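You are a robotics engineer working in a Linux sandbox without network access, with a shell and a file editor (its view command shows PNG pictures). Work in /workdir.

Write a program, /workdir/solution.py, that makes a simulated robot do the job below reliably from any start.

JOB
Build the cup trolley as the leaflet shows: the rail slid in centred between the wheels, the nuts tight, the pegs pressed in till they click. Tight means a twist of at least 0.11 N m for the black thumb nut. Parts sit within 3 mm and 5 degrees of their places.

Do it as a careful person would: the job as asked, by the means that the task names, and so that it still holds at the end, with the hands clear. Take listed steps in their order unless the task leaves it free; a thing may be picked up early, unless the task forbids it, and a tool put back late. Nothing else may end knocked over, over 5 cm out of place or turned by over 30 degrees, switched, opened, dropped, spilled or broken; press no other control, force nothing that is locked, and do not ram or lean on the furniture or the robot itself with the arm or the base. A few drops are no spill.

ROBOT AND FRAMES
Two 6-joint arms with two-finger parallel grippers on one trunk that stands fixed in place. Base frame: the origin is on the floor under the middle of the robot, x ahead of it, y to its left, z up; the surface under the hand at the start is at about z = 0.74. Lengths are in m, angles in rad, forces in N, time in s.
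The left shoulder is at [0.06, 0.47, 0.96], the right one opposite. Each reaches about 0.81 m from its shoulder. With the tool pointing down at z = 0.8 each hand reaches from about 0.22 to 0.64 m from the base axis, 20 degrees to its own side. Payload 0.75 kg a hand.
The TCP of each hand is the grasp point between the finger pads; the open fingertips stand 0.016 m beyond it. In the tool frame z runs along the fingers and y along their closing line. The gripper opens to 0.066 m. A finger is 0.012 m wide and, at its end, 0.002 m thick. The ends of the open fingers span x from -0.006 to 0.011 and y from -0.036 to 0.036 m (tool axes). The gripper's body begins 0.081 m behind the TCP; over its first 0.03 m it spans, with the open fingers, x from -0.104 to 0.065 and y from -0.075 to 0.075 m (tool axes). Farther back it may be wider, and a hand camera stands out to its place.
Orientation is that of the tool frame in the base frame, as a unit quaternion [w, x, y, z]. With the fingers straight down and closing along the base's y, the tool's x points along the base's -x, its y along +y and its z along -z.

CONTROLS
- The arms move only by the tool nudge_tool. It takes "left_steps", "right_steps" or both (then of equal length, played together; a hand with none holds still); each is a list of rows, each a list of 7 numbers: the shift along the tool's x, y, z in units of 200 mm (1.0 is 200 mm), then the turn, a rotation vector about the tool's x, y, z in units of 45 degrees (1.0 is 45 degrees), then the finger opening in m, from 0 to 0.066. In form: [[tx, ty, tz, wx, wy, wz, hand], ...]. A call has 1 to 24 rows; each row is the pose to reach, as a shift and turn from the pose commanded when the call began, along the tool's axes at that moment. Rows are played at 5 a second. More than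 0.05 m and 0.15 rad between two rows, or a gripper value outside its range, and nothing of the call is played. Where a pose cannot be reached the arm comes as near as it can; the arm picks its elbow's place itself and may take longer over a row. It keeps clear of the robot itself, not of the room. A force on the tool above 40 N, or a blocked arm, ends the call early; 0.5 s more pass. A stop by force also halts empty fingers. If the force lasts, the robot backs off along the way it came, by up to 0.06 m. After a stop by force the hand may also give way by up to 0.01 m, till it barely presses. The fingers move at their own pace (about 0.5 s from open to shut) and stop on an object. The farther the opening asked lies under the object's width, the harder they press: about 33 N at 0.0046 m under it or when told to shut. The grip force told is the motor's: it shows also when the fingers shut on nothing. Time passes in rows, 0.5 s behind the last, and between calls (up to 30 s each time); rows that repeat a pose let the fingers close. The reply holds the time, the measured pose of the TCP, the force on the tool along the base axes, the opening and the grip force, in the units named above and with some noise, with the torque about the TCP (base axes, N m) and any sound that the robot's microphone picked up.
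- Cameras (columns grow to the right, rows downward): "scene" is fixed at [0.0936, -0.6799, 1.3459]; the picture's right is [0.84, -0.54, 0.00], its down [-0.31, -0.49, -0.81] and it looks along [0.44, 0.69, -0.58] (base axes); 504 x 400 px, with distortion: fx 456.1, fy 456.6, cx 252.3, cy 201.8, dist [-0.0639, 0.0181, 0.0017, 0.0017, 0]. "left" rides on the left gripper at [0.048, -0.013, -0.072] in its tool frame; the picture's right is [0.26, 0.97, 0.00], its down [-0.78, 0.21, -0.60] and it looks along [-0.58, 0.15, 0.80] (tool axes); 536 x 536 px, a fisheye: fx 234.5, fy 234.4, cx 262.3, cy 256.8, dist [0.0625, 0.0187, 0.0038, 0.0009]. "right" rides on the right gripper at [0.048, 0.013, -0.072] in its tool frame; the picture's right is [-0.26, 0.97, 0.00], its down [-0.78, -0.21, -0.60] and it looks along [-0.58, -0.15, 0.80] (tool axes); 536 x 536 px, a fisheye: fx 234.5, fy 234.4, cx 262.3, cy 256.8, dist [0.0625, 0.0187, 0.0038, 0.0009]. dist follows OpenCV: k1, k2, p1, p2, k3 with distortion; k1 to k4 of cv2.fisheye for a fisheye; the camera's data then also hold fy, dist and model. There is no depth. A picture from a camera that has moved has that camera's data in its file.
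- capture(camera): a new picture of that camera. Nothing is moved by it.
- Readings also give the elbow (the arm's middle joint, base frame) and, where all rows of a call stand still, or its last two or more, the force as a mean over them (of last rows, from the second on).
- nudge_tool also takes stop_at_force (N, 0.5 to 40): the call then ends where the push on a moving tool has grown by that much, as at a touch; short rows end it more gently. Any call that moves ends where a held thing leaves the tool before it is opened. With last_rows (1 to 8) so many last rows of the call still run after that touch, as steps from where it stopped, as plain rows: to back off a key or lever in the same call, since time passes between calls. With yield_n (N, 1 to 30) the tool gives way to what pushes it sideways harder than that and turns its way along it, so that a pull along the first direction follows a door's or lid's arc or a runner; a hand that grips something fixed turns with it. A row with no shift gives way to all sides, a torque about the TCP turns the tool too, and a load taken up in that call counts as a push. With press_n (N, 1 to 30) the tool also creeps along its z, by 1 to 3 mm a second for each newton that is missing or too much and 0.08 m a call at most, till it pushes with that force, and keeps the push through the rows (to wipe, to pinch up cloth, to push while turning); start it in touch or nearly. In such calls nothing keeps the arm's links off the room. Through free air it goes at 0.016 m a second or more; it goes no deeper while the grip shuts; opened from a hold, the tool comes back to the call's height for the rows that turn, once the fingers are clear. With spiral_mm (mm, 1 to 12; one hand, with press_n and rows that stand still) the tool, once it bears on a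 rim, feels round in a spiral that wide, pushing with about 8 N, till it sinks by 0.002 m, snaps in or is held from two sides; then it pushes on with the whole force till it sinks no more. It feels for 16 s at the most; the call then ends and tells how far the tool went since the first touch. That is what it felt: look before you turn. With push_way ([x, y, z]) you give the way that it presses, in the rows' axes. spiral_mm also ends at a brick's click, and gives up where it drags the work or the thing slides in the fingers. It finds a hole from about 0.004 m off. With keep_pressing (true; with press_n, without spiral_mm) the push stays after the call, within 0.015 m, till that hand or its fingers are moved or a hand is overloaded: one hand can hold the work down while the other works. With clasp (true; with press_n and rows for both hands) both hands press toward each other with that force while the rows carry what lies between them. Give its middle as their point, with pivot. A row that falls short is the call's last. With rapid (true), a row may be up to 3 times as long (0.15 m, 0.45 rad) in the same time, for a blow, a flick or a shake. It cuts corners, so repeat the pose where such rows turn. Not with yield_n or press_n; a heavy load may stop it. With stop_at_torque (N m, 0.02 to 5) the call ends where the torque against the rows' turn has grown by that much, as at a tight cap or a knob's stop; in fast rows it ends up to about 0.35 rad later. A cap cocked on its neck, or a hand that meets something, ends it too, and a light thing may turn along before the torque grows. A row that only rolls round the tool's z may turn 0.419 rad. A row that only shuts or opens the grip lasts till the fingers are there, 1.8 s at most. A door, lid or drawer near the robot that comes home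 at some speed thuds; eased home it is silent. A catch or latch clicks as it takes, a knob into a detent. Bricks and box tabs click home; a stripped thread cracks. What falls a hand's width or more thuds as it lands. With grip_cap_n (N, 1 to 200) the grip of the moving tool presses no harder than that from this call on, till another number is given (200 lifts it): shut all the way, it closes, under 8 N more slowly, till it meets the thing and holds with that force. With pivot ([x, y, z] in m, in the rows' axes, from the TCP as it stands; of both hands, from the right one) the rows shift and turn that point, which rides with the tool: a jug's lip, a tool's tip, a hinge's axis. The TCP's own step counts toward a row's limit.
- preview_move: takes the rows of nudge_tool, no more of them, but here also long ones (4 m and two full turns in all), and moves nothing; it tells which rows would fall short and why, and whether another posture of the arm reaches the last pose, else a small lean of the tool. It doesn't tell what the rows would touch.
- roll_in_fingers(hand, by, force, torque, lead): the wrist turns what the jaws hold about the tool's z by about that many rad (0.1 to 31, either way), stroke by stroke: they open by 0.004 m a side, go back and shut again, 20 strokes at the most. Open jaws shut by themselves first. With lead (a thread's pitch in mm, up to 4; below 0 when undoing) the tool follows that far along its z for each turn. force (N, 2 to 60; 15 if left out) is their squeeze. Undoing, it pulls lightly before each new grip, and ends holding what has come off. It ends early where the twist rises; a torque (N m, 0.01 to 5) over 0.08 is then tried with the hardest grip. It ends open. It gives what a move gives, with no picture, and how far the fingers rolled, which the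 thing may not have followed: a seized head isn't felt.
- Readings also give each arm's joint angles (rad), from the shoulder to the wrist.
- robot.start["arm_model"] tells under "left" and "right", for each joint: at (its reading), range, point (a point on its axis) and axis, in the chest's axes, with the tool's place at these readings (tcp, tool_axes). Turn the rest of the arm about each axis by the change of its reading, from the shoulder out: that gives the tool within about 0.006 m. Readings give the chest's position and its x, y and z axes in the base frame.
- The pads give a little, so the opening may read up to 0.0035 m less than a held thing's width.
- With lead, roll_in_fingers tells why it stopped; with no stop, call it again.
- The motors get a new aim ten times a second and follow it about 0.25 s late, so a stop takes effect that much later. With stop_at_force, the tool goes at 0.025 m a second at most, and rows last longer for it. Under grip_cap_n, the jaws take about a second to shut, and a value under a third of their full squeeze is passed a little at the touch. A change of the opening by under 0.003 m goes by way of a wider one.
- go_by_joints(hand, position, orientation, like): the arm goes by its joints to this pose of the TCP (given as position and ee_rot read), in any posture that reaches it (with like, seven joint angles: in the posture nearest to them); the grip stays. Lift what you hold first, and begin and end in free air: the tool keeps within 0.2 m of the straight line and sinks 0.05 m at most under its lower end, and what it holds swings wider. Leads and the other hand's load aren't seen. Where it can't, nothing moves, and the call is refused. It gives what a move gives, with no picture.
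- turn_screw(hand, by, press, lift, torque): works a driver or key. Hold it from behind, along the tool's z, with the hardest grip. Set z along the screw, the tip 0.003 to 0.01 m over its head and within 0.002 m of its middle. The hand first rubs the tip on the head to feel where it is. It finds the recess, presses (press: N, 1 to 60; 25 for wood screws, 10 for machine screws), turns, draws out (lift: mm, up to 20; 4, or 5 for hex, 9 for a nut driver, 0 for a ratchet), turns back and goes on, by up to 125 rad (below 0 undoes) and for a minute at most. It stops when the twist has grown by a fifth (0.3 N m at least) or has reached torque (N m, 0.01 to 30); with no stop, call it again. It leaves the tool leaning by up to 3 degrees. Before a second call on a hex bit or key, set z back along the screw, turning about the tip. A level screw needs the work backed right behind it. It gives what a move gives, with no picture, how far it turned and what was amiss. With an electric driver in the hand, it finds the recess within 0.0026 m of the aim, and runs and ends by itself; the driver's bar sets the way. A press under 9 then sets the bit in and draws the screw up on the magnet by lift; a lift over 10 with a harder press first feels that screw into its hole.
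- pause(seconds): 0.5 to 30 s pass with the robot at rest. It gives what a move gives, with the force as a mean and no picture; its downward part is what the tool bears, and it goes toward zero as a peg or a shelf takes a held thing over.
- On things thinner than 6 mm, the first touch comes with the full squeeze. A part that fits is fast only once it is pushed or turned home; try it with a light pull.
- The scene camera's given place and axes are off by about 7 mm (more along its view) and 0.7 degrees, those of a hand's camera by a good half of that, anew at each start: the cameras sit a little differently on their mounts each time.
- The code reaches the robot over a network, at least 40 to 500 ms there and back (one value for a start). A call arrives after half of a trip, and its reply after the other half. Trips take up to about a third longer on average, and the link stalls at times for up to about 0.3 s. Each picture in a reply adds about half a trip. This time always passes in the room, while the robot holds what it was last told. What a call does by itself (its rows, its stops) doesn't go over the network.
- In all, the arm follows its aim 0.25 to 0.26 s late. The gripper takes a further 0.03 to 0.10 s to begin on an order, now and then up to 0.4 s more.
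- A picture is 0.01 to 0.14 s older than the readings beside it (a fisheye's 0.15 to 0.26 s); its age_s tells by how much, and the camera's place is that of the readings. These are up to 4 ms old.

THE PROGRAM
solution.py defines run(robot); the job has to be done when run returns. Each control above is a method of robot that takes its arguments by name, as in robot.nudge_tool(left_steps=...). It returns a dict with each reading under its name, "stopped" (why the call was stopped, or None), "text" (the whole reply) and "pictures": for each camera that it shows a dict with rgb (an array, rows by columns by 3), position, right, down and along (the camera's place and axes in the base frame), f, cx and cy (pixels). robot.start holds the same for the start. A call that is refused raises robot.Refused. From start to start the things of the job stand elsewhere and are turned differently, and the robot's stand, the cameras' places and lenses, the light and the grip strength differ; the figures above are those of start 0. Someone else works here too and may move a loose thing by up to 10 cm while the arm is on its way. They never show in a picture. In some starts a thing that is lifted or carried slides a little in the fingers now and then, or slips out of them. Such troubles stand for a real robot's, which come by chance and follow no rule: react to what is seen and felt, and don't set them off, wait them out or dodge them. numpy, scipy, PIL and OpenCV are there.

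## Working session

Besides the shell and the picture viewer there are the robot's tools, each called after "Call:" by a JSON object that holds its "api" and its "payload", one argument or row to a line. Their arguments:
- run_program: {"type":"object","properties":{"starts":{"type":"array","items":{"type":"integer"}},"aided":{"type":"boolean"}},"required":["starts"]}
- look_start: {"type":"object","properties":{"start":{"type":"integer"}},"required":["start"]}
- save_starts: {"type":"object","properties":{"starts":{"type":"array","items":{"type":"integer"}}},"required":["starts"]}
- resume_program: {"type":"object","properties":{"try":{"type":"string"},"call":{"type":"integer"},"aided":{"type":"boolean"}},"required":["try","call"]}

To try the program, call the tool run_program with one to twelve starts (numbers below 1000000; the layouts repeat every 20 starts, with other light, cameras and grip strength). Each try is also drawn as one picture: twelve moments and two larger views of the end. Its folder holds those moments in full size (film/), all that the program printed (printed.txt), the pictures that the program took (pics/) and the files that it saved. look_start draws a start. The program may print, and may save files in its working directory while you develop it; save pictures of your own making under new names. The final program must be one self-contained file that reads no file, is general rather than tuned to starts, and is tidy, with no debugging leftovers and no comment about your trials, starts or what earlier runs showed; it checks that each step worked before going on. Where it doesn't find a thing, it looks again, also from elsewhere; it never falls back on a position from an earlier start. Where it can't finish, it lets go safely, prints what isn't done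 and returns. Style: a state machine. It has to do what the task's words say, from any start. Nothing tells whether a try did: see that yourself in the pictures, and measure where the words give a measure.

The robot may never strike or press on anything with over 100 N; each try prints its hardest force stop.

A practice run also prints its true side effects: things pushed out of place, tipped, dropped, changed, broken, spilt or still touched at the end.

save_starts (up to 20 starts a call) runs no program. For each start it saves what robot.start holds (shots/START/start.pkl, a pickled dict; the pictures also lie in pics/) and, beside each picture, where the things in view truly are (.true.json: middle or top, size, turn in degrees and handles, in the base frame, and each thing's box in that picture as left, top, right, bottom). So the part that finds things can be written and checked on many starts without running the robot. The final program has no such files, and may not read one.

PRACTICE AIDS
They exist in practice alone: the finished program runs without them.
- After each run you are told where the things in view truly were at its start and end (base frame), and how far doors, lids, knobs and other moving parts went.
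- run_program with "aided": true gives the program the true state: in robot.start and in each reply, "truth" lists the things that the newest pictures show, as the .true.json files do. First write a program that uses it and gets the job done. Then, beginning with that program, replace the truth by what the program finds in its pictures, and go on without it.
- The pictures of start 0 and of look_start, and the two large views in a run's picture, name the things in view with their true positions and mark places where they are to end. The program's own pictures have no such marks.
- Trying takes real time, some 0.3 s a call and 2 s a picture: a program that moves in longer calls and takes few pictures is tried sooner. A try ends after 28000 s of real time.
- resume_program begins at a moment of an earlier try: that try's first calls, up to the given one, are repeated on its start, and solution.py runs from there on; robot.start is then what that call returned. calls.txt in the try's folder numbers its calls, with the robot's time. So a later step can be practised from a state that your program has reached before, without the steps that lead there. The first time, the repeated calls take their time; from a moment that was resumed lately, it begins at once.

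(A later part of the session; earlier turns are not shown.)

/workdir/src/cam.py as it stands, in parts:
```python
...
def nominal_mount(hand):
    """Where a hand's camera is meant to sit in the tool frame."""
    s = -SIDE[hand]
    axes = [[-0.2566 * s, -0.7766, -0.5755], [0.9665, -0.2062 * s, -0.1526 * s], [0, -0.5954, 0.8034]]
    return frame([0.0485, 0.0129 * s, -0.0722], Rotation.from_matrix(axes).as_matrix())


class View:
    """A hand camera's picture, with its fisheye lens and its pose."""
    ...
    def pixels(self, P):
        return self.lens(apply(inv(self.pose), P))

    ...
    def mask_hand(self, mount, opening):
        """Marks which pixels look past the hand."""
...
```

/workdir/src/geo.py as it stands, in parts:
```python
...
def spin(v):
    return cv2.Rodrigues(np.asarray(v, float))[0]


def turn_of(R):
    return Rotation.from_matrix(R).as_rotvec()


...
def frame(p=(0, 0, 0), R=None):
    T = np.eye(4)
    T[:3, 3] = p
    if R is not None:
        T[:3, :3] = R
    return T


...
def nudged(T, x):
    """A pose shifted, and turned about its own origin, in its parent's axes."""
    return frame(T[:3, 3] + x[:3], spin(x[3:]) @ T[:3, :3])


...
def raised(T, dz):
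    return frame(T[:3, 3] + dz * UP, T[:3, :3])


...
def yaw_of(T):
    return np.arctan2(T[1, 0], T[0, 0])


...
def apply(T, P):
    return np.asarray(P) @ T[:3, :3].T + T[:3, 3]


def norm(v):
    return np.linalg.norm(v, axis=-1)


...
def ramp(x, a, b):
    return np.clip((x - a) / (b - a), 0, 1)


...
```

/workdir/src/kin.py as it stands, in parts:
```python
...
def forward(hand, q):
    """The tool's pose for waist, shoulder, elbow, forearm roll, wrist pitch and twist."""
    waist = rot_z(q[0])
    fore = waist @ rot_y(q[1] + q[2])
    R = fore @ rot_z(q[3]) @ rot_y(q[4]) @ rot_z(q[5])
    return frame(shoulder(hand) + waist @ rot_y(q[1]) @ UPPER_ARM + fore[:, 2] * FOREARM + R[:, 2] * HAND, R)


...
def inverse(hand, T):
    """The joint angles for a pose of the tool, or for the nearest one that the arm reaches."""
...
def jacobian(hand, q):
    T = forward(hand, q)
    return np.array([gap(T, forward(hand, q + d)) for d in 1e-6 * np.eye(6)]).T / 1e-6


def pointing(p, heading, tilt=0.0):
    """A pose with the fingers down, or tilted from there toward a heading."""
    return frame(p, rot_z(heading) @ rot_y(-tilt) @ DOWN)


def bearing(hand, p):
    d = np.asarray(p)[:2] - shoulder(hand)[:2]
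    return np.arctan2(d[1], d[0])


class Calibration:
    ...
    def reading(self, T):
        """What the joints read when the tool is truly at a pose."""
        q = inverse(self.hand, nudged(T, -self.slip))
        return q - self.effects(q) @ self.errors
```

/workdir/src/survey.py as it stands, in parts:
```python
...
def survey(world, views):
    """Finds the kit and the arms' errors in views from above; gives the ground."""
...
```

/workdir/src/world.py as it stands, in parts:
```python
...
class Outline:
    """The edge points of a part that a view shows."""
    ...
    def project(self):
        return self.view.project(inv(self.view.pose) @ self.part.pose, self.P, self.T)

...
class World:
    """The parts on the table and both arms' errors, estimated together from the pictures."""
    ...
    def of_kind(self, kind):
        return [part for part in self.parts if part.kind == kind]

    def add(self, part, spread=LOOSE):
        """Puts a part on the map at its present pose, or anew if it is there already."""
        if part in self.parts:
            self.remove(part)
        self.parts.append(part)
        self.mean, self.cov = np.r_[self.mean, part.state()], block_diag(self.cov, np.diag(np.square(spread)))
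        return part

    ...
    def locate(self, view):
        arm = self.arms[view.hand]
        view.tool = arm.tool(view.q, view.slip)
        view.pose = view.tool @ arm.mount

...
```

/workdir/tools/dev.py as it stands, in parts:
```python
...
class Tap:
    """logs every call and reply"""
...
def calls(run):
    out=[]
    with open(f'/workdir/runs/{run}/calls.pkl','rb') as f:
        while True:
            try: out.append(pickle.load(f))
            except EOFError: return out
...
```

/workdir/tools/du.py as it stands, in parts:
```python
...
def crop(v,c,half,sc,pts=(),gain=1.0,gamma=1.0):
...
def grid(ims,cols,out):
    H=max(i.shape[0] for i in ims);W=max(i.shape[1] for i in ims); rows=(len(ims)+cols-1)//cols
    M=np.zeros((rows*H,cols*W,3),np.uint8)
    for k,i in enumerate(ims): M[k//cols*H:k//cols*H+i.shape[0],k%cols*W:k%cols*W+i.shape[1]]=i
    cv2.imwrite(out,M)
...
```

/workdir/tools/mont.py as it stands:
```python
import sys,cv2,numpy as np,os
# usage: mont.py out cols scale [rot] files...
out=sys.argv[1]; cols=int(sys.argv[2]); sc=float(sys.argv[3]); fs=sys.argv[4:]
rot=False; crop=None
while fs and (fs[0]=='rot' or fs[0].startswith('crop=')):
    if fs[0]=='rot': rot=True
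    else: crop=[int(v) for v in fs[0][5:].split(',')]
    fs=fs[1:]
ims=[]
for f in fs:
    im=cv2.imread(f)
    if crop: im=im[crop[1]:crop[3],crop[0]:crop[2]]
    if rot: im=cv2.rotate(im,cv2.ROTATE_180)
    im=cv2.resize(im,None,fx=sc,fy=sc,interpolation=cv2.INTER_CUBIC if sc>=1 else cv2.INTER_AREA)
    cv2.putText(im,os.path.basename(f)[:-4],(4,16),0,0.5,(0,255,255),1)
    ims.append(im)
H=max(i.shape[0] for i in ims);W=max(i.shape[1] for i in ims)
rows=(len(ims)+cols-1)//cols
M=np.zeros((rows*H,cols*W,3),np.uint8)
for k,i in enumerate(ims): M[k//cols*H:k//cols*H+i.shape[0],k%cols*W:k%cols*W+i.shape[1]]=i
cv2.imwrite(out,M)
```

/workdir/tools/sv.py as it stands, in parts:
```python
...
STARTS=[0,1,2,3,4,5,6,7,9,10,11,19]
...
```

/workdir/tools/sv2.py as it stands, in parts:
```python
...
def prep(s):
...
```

```bash
cd /workdir; cat runs/008_start19/printed.txt | cut -c1-600; python3 - <<'EOF'
import sys; sys.path.insert(0,'/workdir/tools')
from dev import *
L=calls('008_start19'); print(L[-1][2]); print(L[-2][2]['text'])
EOF
```

```text
zero mean [-1.8 -0.4 -3.1  4.5 12.1 -1.6] sd [0.4 0.1 0.6 0.3 0.8 0.3] rad [-1.5 -1.3 -1.4 -1.5 -1.9 -2.  -2.1 -2.4] lat [-0.7 -0.6 -0.6 -0.5 -0.4 -0.3 -0.3 -0.2]
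tiny mean [-2.5 -0.1 -4.7  4.6 15.1 -1. ] sd [0.1 0.1 0.3 0.5 1.3 0. ] rad [-2.4 -2.5 -2.6 -2.4 -2.4 -2.5 -2.6 -2.6] lat [-0.2 -0.2 -0.2 -0.1 -0.1 -0.1 -0.  -0. ]
back+zero same call mean [-5.1  1.7 -6.1  3.4 26.9 -0.8] sd [1.  0.3 0.5 0.8 4.9 1.9] rad [-2.7 -5.2 -5.7 -6.1 -5.5 -6.1 -4.6 -4.9] lat [1.  1.7 1.5 2.  1.8 1.9 1.9 1.9]
two calls mean [-5.3  1.5 -7.2  3.1 27.6  0.4] sd [0.9 0.3 0.6 0.9 3.5 1.3] rad [-3.6 -5.4 -6.2 -5.7 -4.4 -5.  -6.6 -5.6] lat [1.4 1.3 1.4 1.1 1.9 1.3 1.5 2. ]
two calls + zero mean [-5.3  1.6 -7.2  2.4 30.  -0.7] sd [0.5 0.3 0.7 2.  2.6 1.6] rad [-4.8 -5.7 -4.9 -6.2 -4.8 -5.1 -5.8 -5.5] lat [1.2 1.3 1.7 2.  1.3 1.8 1.4 1.9]
two calls long hold mean [-5.5  1.2 -7.7  1.4 32.8 -0.3] sd [0.4 0.3 0.4 1.1 0.8 1.9] rad [-5.9 -5.7 -5.  -5.6 -4.8 -5.3 -5.3 -6.1] lat [1.2 1.  1.5 1.  1.4 1.7 0.9 0.9]
two calls slow mean [-5.7  1.2 -8.3  2.  32.2  0.3] sd [0.6 0.4 0.6 1.5 2.9 1.7] rad [-5.9 -4.5 -5.  -6.2 -6.  -6.3 -5.4 -6.3] lat [0.3 0.9 1.4 1.2 1.3 1.5 1.5 1.4]
steps .3 mean [-5.2  1.8 -5.   2.2 23.4 -2.3] sd [0.6 0.3 0.9 1.9 4.9 2.3] rad [-6.4 -6.1 -5.9 -4.3 -4.5 -4.7 -5.  -5.1 -5.2 -5.  -4.9 -4.8] lat [1.7 1.9 2.2 2.2 1.6 1.8 1.9 1.6 1.2 1.8 2.  1.9]
steps 1 mean [-6.   2.2 -4.4  4.2 25.3 -3. ] sd [0.4 0.4 0.6 0.6 3.2 2.3] rad [-5.8 -6.6 -5.8 -6.  -5.9 -6.5 -5.3 -6.1 -5.9 -6.5] lat [1.9 2.4 2.7 2.4 2.  2.4 1.5 2.4 1.7 2.4]
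two calls force stop mean [-6.7  2.7 -5.4  3.7 28.5 -6. ] sd [0. 0. 0. 0. 0. 0.] rad [-6.7] lat [2.7]
every row is in reach
{'stopped': None, 'text': 'every row is in reach', 'every row is in reach': '', 'truth': [{'name': 'black axle plate', 'centre': [0.514, -0.02, 0.768], 'size': [0.15, 0.084, 0.056], 'yaw': -131.0, 'tilt': 0, 'foot_top_z': [0.74, 0.796]}, {'name': 'aluminium spacer', 'centre': [0.383, -0.004, 0.744], 'size': [0.017, 0.017, 0.009], 'yaw': 16.0, 'tilt': 0, 'foot_top_z': [0.74, 0.749]}, {'name': 'white rail wheel', 'centre': [0.45, -0.165, 0.748], 'size': [0.036, 0.036, 0.016], 'yaw': -74.0, 'tilt': 0, 'foot_top_z': [0.74, 0.756]}, {'name': 'aluminium spacer', 'centre': [0.237, 0.028, 0.744], 'size': [0.017, 0.017, 0.009], 'yaw': 14.0, 'tilt': 0, 'foot_top_z': [0.74, 0.749]}, {'name': 'white rail wheel', 'centre': [0.407, -0.228, 0.748], 'size': [0.036, 0.036, 0.016], 'yaw': 104.0, 'tilt': 0, 'foot_top_z': [0.74, 0.756]}, {'name': 'aluminium spacer', 'centre': [0.348, -0.097, 0.744], 'size': [0.017, 0.017, 0.009], 'yaw': -56.0, 'tilt': 0, 'foot_top_z': [0.74, 0.749]}, {'name': 'white rail wheel', 'centre': [0.544, -0.265, 0.748], 'size': [0.036, 0.036, 0.016], 'yaw': -61.0, 'tilt': 0, 'foot_top_z': [0.74, 0.756]}, {'name': 'aluminium spacer', 'centre': [0.578, -0.161, 0.744], 'size': [0.017, 0.017, 0.009], 'yaw': 91.0, 'tilt': 0, 'foot_top_z': [0.74, 0.749]}, {'name': 'white rail wheel', 'centre': [0.52, -0.177, 0.748], 'size': [0.036, 0.036, 0.016], 'yaw': -83.0, 'tilt': 0, 'foot_top_z': [0.74, 0.756]}, {'name': 'slotted aluminium rail', 'centre': [0.303, -0.223, 0.75], 'size': [0.22, 0.02, 0.02], 'yaw': 89.0, 'tilt': 0, 'foot_top_z': [0.74, 0.76]}, {'name': 'blue trolley deck', 'centre': [0.504, 0.198, 0.752], 'size': [0.15, 0.102, 0.024], 'yaw': 93.0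, 'tilt': 0, 'foot_top_z': [0.74, 0.764]}, {'name': 'cork cup pad', 'centre': [0.269, -0.057, 0.748], 'size': [0.056, 0.056, 0.017], 'yaw': 149.0, 'tilt': 0, 'foot_top_z': [0.74, 0.757]}, {'name': 'black thumb nut', 'centre': [0.286, 0.124, 0.747], 'size': [0.02, 0.02, 0.014], 'yaw': -72.0, 'tilt': 0, 'foot_top_z': [0.74, 0.754]}, {'name': 'black thumb nut', 'centre': [0.353, 0.106, 0.747], 'size': [0.02, 0.02, 0.014], 'yaw': -52.0, 'tilt': 0, 'foot_top_z': [0.74, 0.754]}, {'name': 'black thumb nut', 'centre': [0.286, 0.08, 0.747], 'size': [0.02, 0.02, 0.014], 'yaw': -123.0, 'tilt': 0, 'foot_top_z': [0.74, 0.754]}, {'name': 'black thumb nut', 'centre': [0.338, -0.033, 0.747], 'size': [0.02, 0.02, 0.014], 'yaw': -68.0, 'tilt': 0, 'foot_top_z': [0.74, 0.754]}], 'pictures': {}}
clock: 175.8
left_position: [0.3992, 0.1067, 0.8423]
left_ee_rot: [-0.005, 0.354, 0.935, 0.0]
left_wrist_force: [-7.8, 9.0, 1.0]
left_mean force: [-7.69, 8.72, 0.47]
left_moment: [0.09, 0.04, -0.06]
left_grip_width: 0.0657
left_grasp_force: 0.1
left_joint angles: [0.819, 0.634, 0.0, 1.365, 0.003, 1.152, 0.091]
left_elbow: [0.2158, 0.3041, 1.1657]
right_position: [0.3629, -0.2068, 1.0302]
right_ee_rot: [-0.004, -0.002, 1.0, -0.003]
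right_wrist_force: [-0.3, 0.1, 0.6]
right_mean force: [-0.05, 0.02, 0.24]
right_moment: [-0.01, 0.01, 0.03]
right_grip_width: 0.0658
right_grasp_force: 0.1
right_joint angles: [0.714, 0.152, 0.0, 1.478, 0.002, 1.525, 0.71]
right_elbow: [0.1365, -0.4022, 1.2467]
left joints allow a turn about the tool's z of: [3.142, -2.967]
chest position: [0.0001, -0.0001, 0.9599]
chest axes: [[1.0, 0.0, 0.0], [0.0, 1.0, 0.0], [0.0, 0.0, 1.0]]
```

```bash
cd /workdir/tools; cat fr4.py; cat > fr5.py <<'EOF'
import sys; sys.path.insert(0,'/workdir/tools')
from du import *
from dev import calls
from motion import *
def rd(r,h):
    w,x,y,z=r[h+'_ee_rot']; return frame(r[h+'_position'],Rotation.from_quat([x,y,z,w]).as_matrix())
for run in ['008_start19']+[f'007_start{s}' for s in (1,2,3,4,5,6,7,9,10,11,19)]:
    L=calls(run)
    if len(L)<40: continue
    for h in SIDE:
        C=rd(L[0][2],h); A=[];B=[]
        for n,kw,r in L[1:]:
            if n=='nudge_tool' and h+'_steps' in kw:
                row=np.array(kw[h+'_steps'][-1]); C=C@frame(row[:3]*0.2,spin(row[3:6]*45*DEG))
                if h+'_mean force' in r:
                    q=inverse(h,rd(r,h)); A.append(inverse(h,C)-q); B.append(jacobian(h,q).T@np.r_[r[h+'_mean force'],r[h+'_moment']])
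        A=np.array(A);B=np.array(B)
        if len(A)<20: continue
        F=[np.polyfit(A[:,j],B[:,j],1) for j in range(6)]
        print(run,h,len(A),'K',np.array([f[0] for f in F]),'t0',np.array([f[1] for f in F]),'res',np.array([np.std(B[:,j]-np.polyval(F[j],A[:,j])) for j in range(6)]),'sd',B.std(0))
EOF
python3 fr5.py
```

```text
import sys; sys.path.insert(0,'/workdir/tools')
from du import *
from dev import calls
from motion import *
np.set_printoptions(precision=1)
def pose(r,h):
    w,x,y,z=r[h+'_ee_rot']; return frame(r[h+'_position'],Rotation.from_quat([x,y,z,w]).as_matrix())
def track(run,h):
    L=calls(run); C=pose(L[0][2],h); out=[]
    for i,(n,kw,r) in enumerate(L[1:],1):
        if n=='nudge_tool' and h+'_steps' in kw:
            row=np.array(kw[h+'_steps'][-1]); C=C@frame(row[:3]*0.2,spin(row[3:6]*45*DEG))
        elif n!='pause': continue
        out.append((i,n,C,pose(r,h),len(kw.get(h+'_steps',[])),r))
    return out
if __name__=='__main__':
    h='left'; o=track('007_start19',h)
    for a,b in zip(o[22:62],o[23:62]):
        c0,c,q0,q=(inverse(h,T) for T in (a[2],b[2],a[3],b[3]))
        if norm(c-c0)+norm(q-q0)>1e-3: print(b[0],b[1][:3],b[4],'dc',(c-c0)*1e3,'dq',(q-q0)*1e3,'lag',(q-c)*1e3,b[5][h+'_wrist_force'])
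008_start19 left 91 K [ -58.46    6.85 -332.16   -0.02 -192.54   -3.81] t0 [ 0.05 -0.06  1.17 -0.02 -0.59 -0.  ] res [0.11 0.79 1.32 0.09 0.87 0.02] sd [0.18 0.8  1.93 0.09 1.27 0.03]
007_start6 left 72 K [ -38.67   -7.02 -245.     -1.62   96.23   -2.14] t0 [ 0.01  0.31 -0.16  0.   -0.09 -0.01] res [0.17 1.25 1.89 0.11 1.82 0.05] sd [0.22 1.26 2.92 0.11 1.92 0.05]
007_start6 right 71 K [ -22.39  -11.64 -208.92   -7.26  110.61   -3.33] t0 [ 0.06  0.47  0.13  0.02  0.27 -0.  ] res [0.13 1.37 2.03 0.08 1.75 0.04] sd [0.15 1.39 2.87 0.09 1.88 0.04]
007_start19 left 72 K [ -37.62   -3.82 -250.79   -4.9    53.28   -1.38] t0 [ 0.03  0.33  0.14 -0.01 -0.08 -0.  ] res [0.16 1.16 1.83 0.1  1.82 0.05] sd [0.2  1.16 2.82 0.1  1.85 0.05]
007_start19 right 72 K [ -20.12   -6.3  -219.38   -5.92  133.69   -2.33] t0 [0.02 0.32 0.77 0.   0.56 0.  ] res [0.14 1.27 1.55 0.09 1.58 0.05] sd [0.16 1.27 2.8  0.09 1.81 0.05]
```

```bash
cd /workdir; cat > src/motion.py <<'EOF'
from survey import *


# ---------------------------------------------------------------- moving the arms

def line(A, B, step=0.03, turn=0.12):
    """Poses on the straight way from A to B, without A."""
    d = gap(A, B)
    n = int(max(1, np.ceil(norm(d[:3]) / step), np.ceil(norm(d[3:]) / turn)))
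    return [nudged(A, d * k / n) for k in range(1, n + 1)]


class Arm:
    """One arm: what it reads, what it was last told, and what it holds."""

    def __init__(self, hand, calibration, reply):
        self.hand, self.calibration = hand, calibration
        self.read(reply)
        self.aim, self.exact, self.opening = self.q.copy(), False, OPEN
        self.learnt = np.zeros((2, 6))
        self.held, self.grasp = None, None

    def read(self, reply):
        w, x, y, z = reply[self.hand + "_ee_rot"]
        self.q = inverse(self.hand, frame(reply[self.hand + "_position"], Rotation.from_quat([x, y, z, w]).as_matrix()))
        self.width = reply[self.hand + "_grip_width"]
        self.force = np.array(reply[self.hand + "_wrist_force"])
        self.joints = list(reply[self.hand + "_joint angles"])

    @property
    def tool(self):
        return self.calibration.tool(self.q)

    def lags(self, q):
        """How far each joint reads from its command while it turns forward, and backward."""
        load = ramp(0.306 * np.sin(q[1] + 0.2) + 0.3 * np.sin(q[1] + q[2]), 0.25, 0.58)
        return 1e-3 * np.array([[-2.5, 4, -2, -2.5, -4.5, -3], [2.5, 28 + 16 * load, 12, 2.5, 4.5, 3]]) + self.learnt

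    def commands(self, readings):
        """Joint commands that lead through these readings in spite of friction, and each joint's last way."""
        last, way, out = self.q.copy(), np.zeros(6), []
        for q in readings:
            moving = np.abs(q - last) > 7e-4
            way[moving], last[moving] = np.sign(q - last)[moving], q[moving]
            ahead, back = self.lags(q)
            out.append(last - (ahead + back) / 2 - way * (ahead - back) / 2)
        return out, way

    def learn(self, q, way):
        """Corrects the lags by how far the joints came to rest from a reading that was meant."""
        miss = np.clip(self.q - q, -0.012, 0.012)
        self.learnt += 0.6 * miss * np.array([way > 0, way < 0])

    def rows(self, commands):
        """The rows of nudge_tool for joint commands."""
        back = inv(forward(self.hand, self.aim))
        steps = [back @ forward(self.hand, command) for command in commands]
        return [[float(v) for v in np.r_[T[:3, 3] / 0.2, turn_of(T[:3, :3]) / (45 * DEG), self.opening]] for T in steps]


class Body:
    """The robot: both arms and their cameras."""

    def __init__(self, robot, world):
        self.robot, self.world = robot, world
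        self.arms = {hand: Arm(hand, world.arms[hand], robot.start) for hand in SIDE}
        self.reply = None

    def call(self, control, **arguments):
        self.reply = getattr(self.robot, control)(**arguments)
        for arm in self.arms.values():
            arm.read(self.reply)
        return self.reply

    def lose_track(self, arm):
        """After a call that moved the command by itself, that is taken to lie where the arm rests."""
        arm.aim, arm.exact = arm.q - arm.lags(arm.q).mean(0), False

    def retrack(self, arm):
        """Sets the command to a known pose near the present one; needs free air."""
        if not arm.exact:
            aim = arm.q - arm.lags(arm.q).mean(0)
            T = forward(arm.hand, aim)
            x, y, z, w = Rotation.from_matrix(T[:3, :3]).as_quat().tolist()
            self.call("go_by_joints", hand=arm.hand, position=T[:3, 3].tolist(), orientation=[w, x, y, z], like=arm.joints)
            arm.aim, arm.exact = aim, True

    def send(self, arm, commands, **options):
        """Plays joint commands; steps that are too long for a row are split."""
        fine = [arm.aim]
        for command in commands:
            d = gap(forward(arm.hand, fine[-1]), forward(arm.hand, command))
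            n = int(max(norm(d[:3]) / 0.045, norm(d[3:]) / 0.135, np.abs(command - fine[-1]).max() / 0.3)) + 1
            fine += list(np.linspace(fine[-1], command, n + 1)[1:])
        for k in range(1, len(fine), 24):
            batch = fine[k:k + 24]
            self.call("nudge_tool", **{arm.hand + "_steps": arm.rows(batch)}, **options)
            arm.aim = batch[-1]
            if self.reply["stopped"]:
                self.lose_track(arm)
                return False
        return True

    def follow(self, arm, poses, rest=2, free=True, **options):
        """Leads the tool through true poses, and leaves the joints without strain so that they don't creep."""
        readings = [arm.calibration.reading(T) for T in poses]
        commands, way = arm.commands(readings)
        last = readings[-1]
        done = self.send(arm, commands + commands[-1:] * rest + [last - arm.lags(last).mean(0)] * (rest > 0), **options)
        if done and free and rest:
            arm.learn(last, way)
        return done

    def go(self, arm, T, step=0.03, **options):
        return self.follow(arm, line(arm.tool, T, step), **options)

    def reach(self, arm, T, within=0.5 * MM, tries=4):
        """Corrects the tool's place till the readings agree with a pose."""
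        for _ in range(tries):
            miss = gap(arm.tool, T)
            if norm(miss[:2]) < within and abs(miss[2]) < 3 * within and norm(miss[3:]) < 0.8 * DEG:
                break
            self.go(arm, T)

    def grip(self, arm, opening, rows=1, **options):
        arm.opening = float(np.clip(opening, 0, OPEN))
        return self.send(arm, [arm.aim] * rows, **options)

    def snap(self, arm):
        """A picture from the hand's camera, placed by the arm's calibration."""
        view = View(self.robot.capture(camera=arm.hand)["pictures"][arm.hand])
        view.hand, view.slip, view.opening = arm.hand, np.zeros(6), arm.width
        arm.q = view.q = inverse(arm.hand, view.pose @ inv(nominal_mount(arm.hand)))
        view.mask_hand(arm.calibration.mount, arm.width)
        self.world.locate(view)
        return view
EOF
cat > solution.py <<'EOF'
import sys; sys.path.insert(0,'/workdir/tools')
from dev import *
from motion import *
np.set_printoptions(linewidth=200,suppress=True,precision=1)
def run(robot):
    robot=Tap(robot); W=World(); B=Body(robot,W); rng=np.random.default_rng(1)
    def pose(h,x,y,z,tilt,turn=0): 
        p=(x,y*SIDE[h],z); return pointing(p,bearing(h,p)+turn*DEG*SIDE[h],tilt*DEG)
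    for h,a in B.arms.items():
        q=a.q; B.retrack(a); print('retrack',(a.q-q)*1e3,robot.last['clock']); B.go(a,pose(h,0.28,0.42,0.98,0),0.04)
    for h in ('left','right'):
        a=B.arms[h]
        for s in ((0.30,0.32,0.88,0),(0.40,0.2,0.87,10),(0.38,0.02,0.87,0),(0.42,-0.05,0.87,30)):
            T=pose(h,*s); B.go(a,T); print(h,s,'first',gap(T,a.tool)[:3]*1e3,'learnt',*(a.learnt*1e3))
            for k in range(2):
                T2=nudged(T,np.r_[rng.normal(0,0.003,3),0,0,0]); E=[]
                for i in range(3): B.go(a,T2); E.append(gap(T2,a.tool)[:3]*1e3)
                T1=a.tool; B.call('pause',seconds=2); cr=gap(T1,a.tool)[:3]*1e3
                B.go(a,raised(T2,-0.02),0.007); print('   ',*E,'creep',cr,'down',gap(raised(T2,-0.02),a.tool)[:3]*1e3)
        B.go(a,pose(h,0.28,0.42,0.98,0),0.04)
EOF
```

```text
(no output)
```

Call:
{"api": "run_program", "payload": {
  "starts": [19]
}}

```text
start 19: the program ran to its end; ended at 170 s after 94 calls; force stops 0; side effects: none; picture: runs/009_start19/film.png
truly, at the start (base frame, m): black axle plate middle [0.514, -0.02, 0.768], turned -131.0 degrees; aluminium spacer middle [0.383, -0.004, 0.744], turned 16.0 degrees; white rail wheel middle [0.45, -0.165, 0.748], turned -74.0 degrees; aluminium spacer middle [0.237, 0.028, 0.744], turned 14.0 degrees; white rail wheel middle [0.407, -0.228, 0.748], turned 104.0 degrees; aluminium spacer middle [0.348, -0.097, 0.744], turned -56.0 degrees; white rail wheel middle [0.544, -0.265, 0.748], turned -61.0 degrees; aluminium spacer middle [0.578, -0.161, 0.744], turned 91.0 degrees; white rail wheel middle [0.52, -0.177, 0.748], turned -83.0 degrees; slotted aluminium rail middle [0.303, -0.223, 0.75], turned 89.0 degrees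; blue trolley deck middle [0.504, 0.198, 0.752], turned 93.0 degrees; cork cup pad middle [0.269, -0.057, 0.748], turned 149.0 degrees; black thumb nut middle [0.286, 0.124, 0.747], turned -72.0 degrees; black thumb nut middle [0.353, 0.106, 0.747], turned -52.0 degrees; black thumb nut middle [0.286, 0.08, 0.747], turned -123.0 degrees; black thumb nut middle [0.338, -0.033, 0.747], turned -68.0 degrees
truly, at the end (base frame, m): black axle plate middle [0.514, -0.02, 0.768], turned -131.0 degrees; aluminium spacer middle [0.383, -0.004, 0.744], turned 16.0 degrees; white rail wheel middle [0.45, -0.165, 0.748], turned -74.0 degrees; aluminium spacer middle [0.237, 0.028, 0.744], turned 14.0 degrees; white rail wheel middle [0.407, -0.228, 0.748], turned 104.0 degrees; aluminium spacer middle [0.348, -0.097, 0.744], turned -56.0 degrees; white rail wheel middle [0.544, -0.265, 0.748], turned -61.0 degrees; aluminium spacer middle [0.578, -0.161, 0.744], turned 91.0 degrees; white rail wheel middle [0.52, -0.177, 0.748], turned -83.0 degrees; slotted aluminium rail middle [0.303, -0.223, 0.75], turned 89.0 degrees; blue trolley deck middle [0.504, 0.198, 0.752], turned 93.0 degrees; cork cup pad middle [0.269, -0.057, 0.748], turned 149.0 degrees; black thumb nut middle [0.286, 0.124, 0.747], turned -72.0 degrees; black thumb nut middle [0.353, 0.106, 0.747], turned -52.0 degrees; black thumb nut middle [0.286, 0.08, 0.747], turned -123.0 degrees; black thumb nut middle [0.338, -0.033, 0.747], turned -68.0 degrees
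0.9  0.4] learnt [-1.   0.4  3.3  0.  -0.1 -0.4] [-1.3 -5.6 -1.5  0.3 -0.1  0. ]
    [ 0.3  0.  -0.7] [ 1.  -0.8 -0.6] [0.4 0.1 0.4] creep [0.1 0.  0.1] down [ 0.6 -0.5  1.5]
    [-0.6  0.5 -0.1] [-0.4  0.4 -0. ] [-0.5  0.4  0.2] creep [ 0.4 -0.1  0.2] down [-0.6 -0.3  1. ]
left (0.4, 0.2, 0.87, 10) first [ 1.5  0.5 -3.4] learnt [-1.5  2.   0.3  1.   6.5  1.5] [ 0.2 -1.9 -4.   1.8 -0.8 -0.1]
    [ 0.8 -0.  -2.7] [ 0.3 -0.7  0.8] [-0.3  0.5  0.3] creep [-0.1  0.1  0. ] down [-0.3 -0.2 -0.3]
    [-2.5  1.5 -2.1] [-1.4  0.8 -1.4] [0.2 0.1 0.3] creep [ 0.1 -0.   0. ] down [-0.9  0.8 -0.9]
left (0.38, 0.02, 0.87, 0) first [-1.2 -0.7  1.7] learnt [-0.3 -1.7  3.3  0.2  3.1  2.2] [-1.   0.7  4.2 -1.  -6.3  2.2]
    [-0.2  0.6 -1. ] [-0.6  0.1 -1.6] [ 1.5 -0.4  1.9] creep [-0.1  0.1  0. ] down [-0.2  0.7 -1.3]
    [-0.2  0.5 -3.3] [-0.3  0.3 -3.6] [ 0.  -0.3  4.8] creep [ 0.1 -0.1  0.2] down [-1.2  0.7 -0.6]
left (0.42, -0.05, 0.87, 30) first [ 0.3 -1.3  1.3] learnt [-0.4 -0.8  1.6 -1.7 10.  -1.1] [-0.2  6.3 -3.7 -1.7 -5.2  2.5]
    [-0.9  0.7 -2.6] [-0.4  0.1 -1.5] [-0.1 -0.2 -1.2] creep [ 0.   0.4 -0.5] down [ 0.  -0.3 -1.3]
    [ 0.4  0.1 -1.5] [-0.2  0.7 -0.7] [ 0.4  0.5 -0.6] creep [ 0.1 -0.   0.1] down [-0.1  0.8  0.6]
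right (0.3, 0.32, 0.88, 0) first [-0.8  0.5  1.4] learnt [ 2.3 -4.  -2.9  0.   0.   0. ] [-3.3 -3.1  1.2 -1.6 -0.6  1.4]
    [-0.6  1.2 -1.5] [ 0.3 -0.5  0.8] [-0.8 -0.9 -0.1] creep [0.4 0.3 0.4] down [ 0.2 -0.   0. ]
    [ 0.5  1.2 -1.4] [-0.3 -0.1  0.7] [-0.3  0.4  0. ] creep [0.3 0.2 0.3] down [ 1.   0.3 -0.3]
right (0.4, 0.2, 0.87, 10) first [-2.1 -1.6 -1.5] learnt [ 0.3 -3.6 -2.6  5.   3.3 -2.5] [-1.7  1.1  2.8 -3.1 -1.7 -2. ]
    [-0.9 -0.4 -1.2] [-0.5  0.7 -0.7] [ 0.9  0.9 -0.3] creep [-0.1 -0.3 -0.2] down [-1.2 -0.5 -1.7]
    [-1.5 -0.  -1.3] [ 1.5 -0.7  0.5] [-0.  -0.6 -0.5] creep [0.1 0.1 0.2] down [-0.   0.1  0.9]
right (0.38, 0.02, 0.87, 0) first [ 0.8 -0.5 -0.9] learnt [ 0.9 -0.5 -1.4  4.7  1.3  6.1] [-0.8  3.6  1.8 -4.5  0.7 -3.1]
    [-0.2 -0.9 -4.2] [-0.1 -0.4 -2.5] [0.4 0.7 2.2] creep [0.1 0.2 0.2] down [-1.4 -1.   0.4]
    [-0.1  0.1 -0.7] [0.1 0.6 0.9] [0.3 1.4 1.1] creep [-0.2 -0.4 -0.5] down [ 0.2  0.6 -3.4]
right (0.42, -0.05, 0.87, 30) first [-2.   0.2  0.7] learnt [ 3.1  2.3 -1.2  4.2  4.9  5. ] [-1.3  9.4 -3.6 -2.3  0.5 -1.2]
    [-0.9 -0.6 -1.5] [-0.6 -0.9 -1.3] [0.3 0.3 1.7] creep [-0.  -0.3 -0.1] down [ 0.4 -1.1 -0.5]
    [ 0.8 -2.5 -1.8] [-1.1  0.1  1.2] [-0.8  0.1 -1.8] creep [-0.1 -0.2 -0.1] down [-0.4 -1.7 -0.5]
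```

```bash
cd /workdir
cat > tools/hold1.py <<'EOF'
from sv2 import *
ims=[]
for s in (0,3,9,10):
    W,V=prep(s); g=survey(W,V); p=W.of_kind('holder')[0]; print(s,p.xy,yaw_of(p.pose)/DEG)
    for v in (V[4],V[7]):
        o=Outline(v,p); pegs=np.array([[x*0.032,0,z] for x in (-1,0,1) for z in (0.013,0.06)])
        ims.append(crop(v,v.pixels(p.pose[:3,3]+[0,0,0.02]),65,3,[o.project()[0][::2],v.pixels(apply(p.pose,pegs))]))
grid(ims,4,'/workdir/v/a.png')
EOF
cd tools; python3 hold1.py
```

```text
0 [0.38 0.23] 110.91580203193396
3 [0.35 0.23] 79.5193393245961
9 [0.34 0.22] 83.35697550374185
10 [0.3  0.12] 83.50859700780472
```

View /workdir/v/a.png

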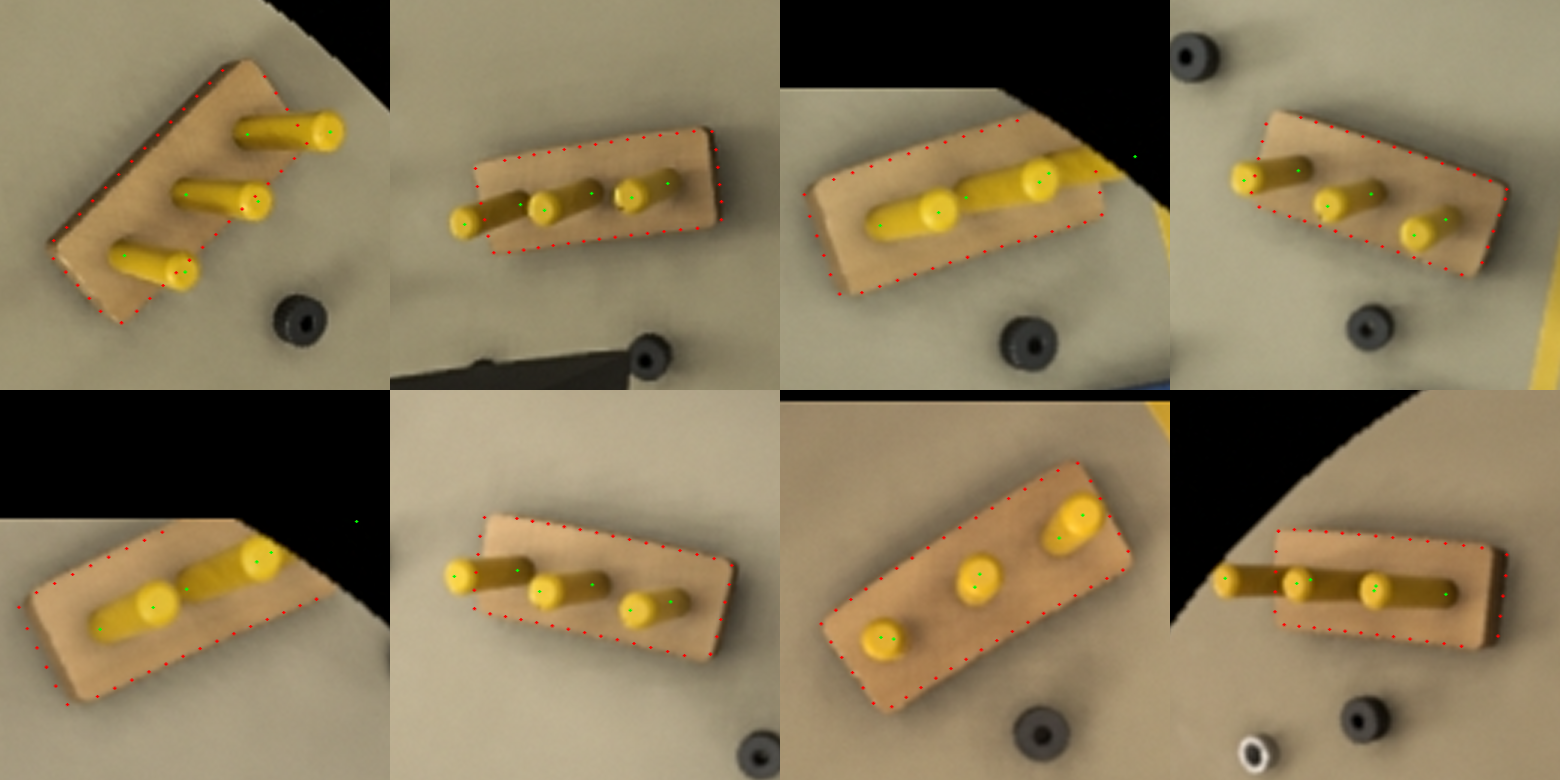

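```bash
cd /workdir/tools; python3 - <<'EOF'
from sv import *
S=set()
for s in STARTS:
    for name,kw,r in calls(f'007_start{s}'):
        for t in (r.get('truth') or []):
            if (t['name']) not in S: S.add(t['name']); print(t)
EOF
grep -h -o '"name": "yellow cup peg[^}]*}' ../shots/*/pics/*.true.json | head -3; cat cal4.py; ls ../runs/005_start18/pics | head -40; ls ../runs/003_start0/pics ../runs/002_start0/pics
```

```text
{'name': 'black axle plate', 'centre': [0.455, 0.02, 0.768], 'size': [0.15, 0.084, 0.056], 'yaw': -63.0, 'tilt': 0, 'foot_top_z': [0.74, 0.796]}
{'name': 'aluminium spacer', 'centre': [0.573, -0.302, 0.744], 'size': [0.017, 0.017, 0.009], 'yaw': 63.0, 'tilt': 0, 'foot_top_z': [0.74, 0.749]}
{'name': 'white rail wheel', 'centre': [0.477, -0.13, 0.748], 'size': [0.036, 0.036, 0.016], 'yaw': -95.0, 'tilt': 0, 'foot_top_z': [0.74, 0.756]}
{'name': 'slotted aluminium rail', 'centre': [0.328, -0.228, 0.75], 'size': [0.22, 0.02, 0.02], 'yaw': -78.0, 'tilt': 0, 'foot_top_z': [0.74, 0.76]}
{'name': 'blue trolley deck', 'centre': [0.58, 0.231, 0.752], 'size': [0.15, 0.102, 0.024], 'yaw': -102.0, 'tilt': 0, 'foot_top_z': [0.74, 0.764]}
{'name': 'cork cup pad', 'centre': [0.581, 0.055, 0.748], 'size': [0.056, 0.056, 0.017], 'yaw': 52.0, 'tilt': 0, 'foot_top_z': [0.74, 0.757]}
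{'name': 'black thumb nut', 'centre': [0.435, 0.347, 0.747], 'size': [0.02, 0.02, 0.014], 'yaw': -118.0, 'tilt': 0, 'foot_top_z': [0.74, 0.754]}
import sys; sys.path.insert(0,'/workdir/tools')
from cal3 import *
KEYS=dict(plate='pl pw pc pb pt sx sy ar ah tr th',spacer='sr sb sh',wheel='wr wr2 wf wz hub hz wb bz',rail='rl rw rb rt',deck='dl dw dc db dt br bh hr pr p0 p1x p1y',nut='nr nb nh',pad='cr cb ch')
def dims(O,G,KEYS,reach=2,far=0.25):
    S=make_shapes(G); out={}
    for kind,keys in KEYS.items():
        keys=keys.split(); S2=[make_shapes(dict(G,**{k:G[k]+0.1}))[kind] for k in keys]; H=np.eye(len(keys))*2; b=np.zeros(len(keys))
        for o in O:
            v=o.view; d=norm(o.part.pose[:3,3]-v.pose[:3,3])
            if o.part.kind!=kind or d>far: continue
            W,N,off,w=o.measure(reach); px=v.pixels(W); seen=inv(v.pose)@o.part.pose; J=[]
            for s2 in S2:
                p2,n2=v.project(seen,*s2.contour(inv(seen)[:3,3],0.6*d/234))
                dd,ii=cKDTree(np.c_[p2,2*n2]).query(np.c_[px,2*N]); J.append(np.where(dd<1,np.sum((p2[ii]-px)*(n2[ii]+N)/2,1)/0.1,0))
            J=np.array(J).T
            # let each sighting shift freely in the picture a little
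            J=np.c_[J,N]; A=J.T@(w[:,None]*J); A[-2:,-2:]+=np.eye(2)*25; c=J.T@(w*off); K=A[:-2,-2:]@np.linalg.inv(A[-2:,-2:])
            H+=A[:-2,:-2]-K@A[-2:,:-2]; b+=c[:-2]-K@c[-2:]
        x=np.linalg.solve(H,b)
        for k,d in zip(keys,x): G[k]+=float(np.clip(d,-1,1))
if __name__=='__main__':
    world.SLIP=SLIP*5; D=[load(k) for k in range(8)]
    for it in range(7):
        S=make_shapes(G); OO=[]
        for W,V in D:
            for p in W.parts: p.shape=S[p.kind]
            O=[o for v in V for o in W.outlines(v)]; W.solve(V,O,(3,2.5,2,2) if it==0 else (2,2)); OO+=O
        dims(OO,G,KEYS); 
        if it in (3,6): print({k:round(v,2) for k,v in G.items()})
    pickle.dump([dict(parts=[(p.kind,p.pose) for p in W.parts],views=[(v.hand,v.q,v.tool,v.tag) for v in V]) for W,V in D],open('/workdir/v/cal3.pkl','wb'))
    ims=[]
    for kind in KEYS:
        oo=sorted([o for o in OO if o.part.kind==kind and len(o.P)>20],key=lambda o:-len(o.P))
        for o in oo[:12:4]:
            px=o.project()[0]; half=max(np.ptp(px,axis=0).max()/2+6,20); ims.append(crop(o.view,(px.max(0)+px.min(0))/2,half,135/half,[px],gamma=0.7))
    grid(ims,7,'/workdir/v/a.png')
000_left.json
000_left.png
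000_right.json
000_right.png
000_scene.json
000_scene.png
009_right.json
009_right.png
013_right.json
013_right.png
016_right.json
016_right.png
020_right.json
020_right.png
023_right.json
023_right.png
029_right.json
029_right.png
035_right.json
035_right.png
041_right.json
041_right.png
048_right.json
048_right.png
054_right.json
054_right.png
060_right.json
060_right.png
066_right.json
066_right.png
075_left.json
075_left.png
078_left.json
078_left.png
082_left.json
082_left.png
087_left.json
087_left.png
093_left.json
093_left.png
../runs/002_start0/pics:
000_left.json
000_left.png
000_right.json
000_right.png
000_scene.json
000_scene.png
002_left.json
002_left.png
004_right.json
004_right.png
010_right.json
010_right.png
015_right.json
015_right.png
017_right.json
017_right.png
019_right.json
019_right.png
021_right.json
021_right.png
024_left.json
024_left.png
026_left.json
026_left.png
028_left.json
028_left.png
030_left.json
030_left.png
031_scene.json
031_scene.png

../runs/003_start0/pics:
000_left.json
000_left.png
000_right.json
000_right.png
000_scene.json
000_scene.png
003_right.json
003_right.png
```

```bash
cd /workdir; python3 tools/mont.py v/a.png 2 1.6 rot runs/003_start0/pics/003_right.png runs/002_start0/pics/021_right.png
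```

```text
(no output)
```

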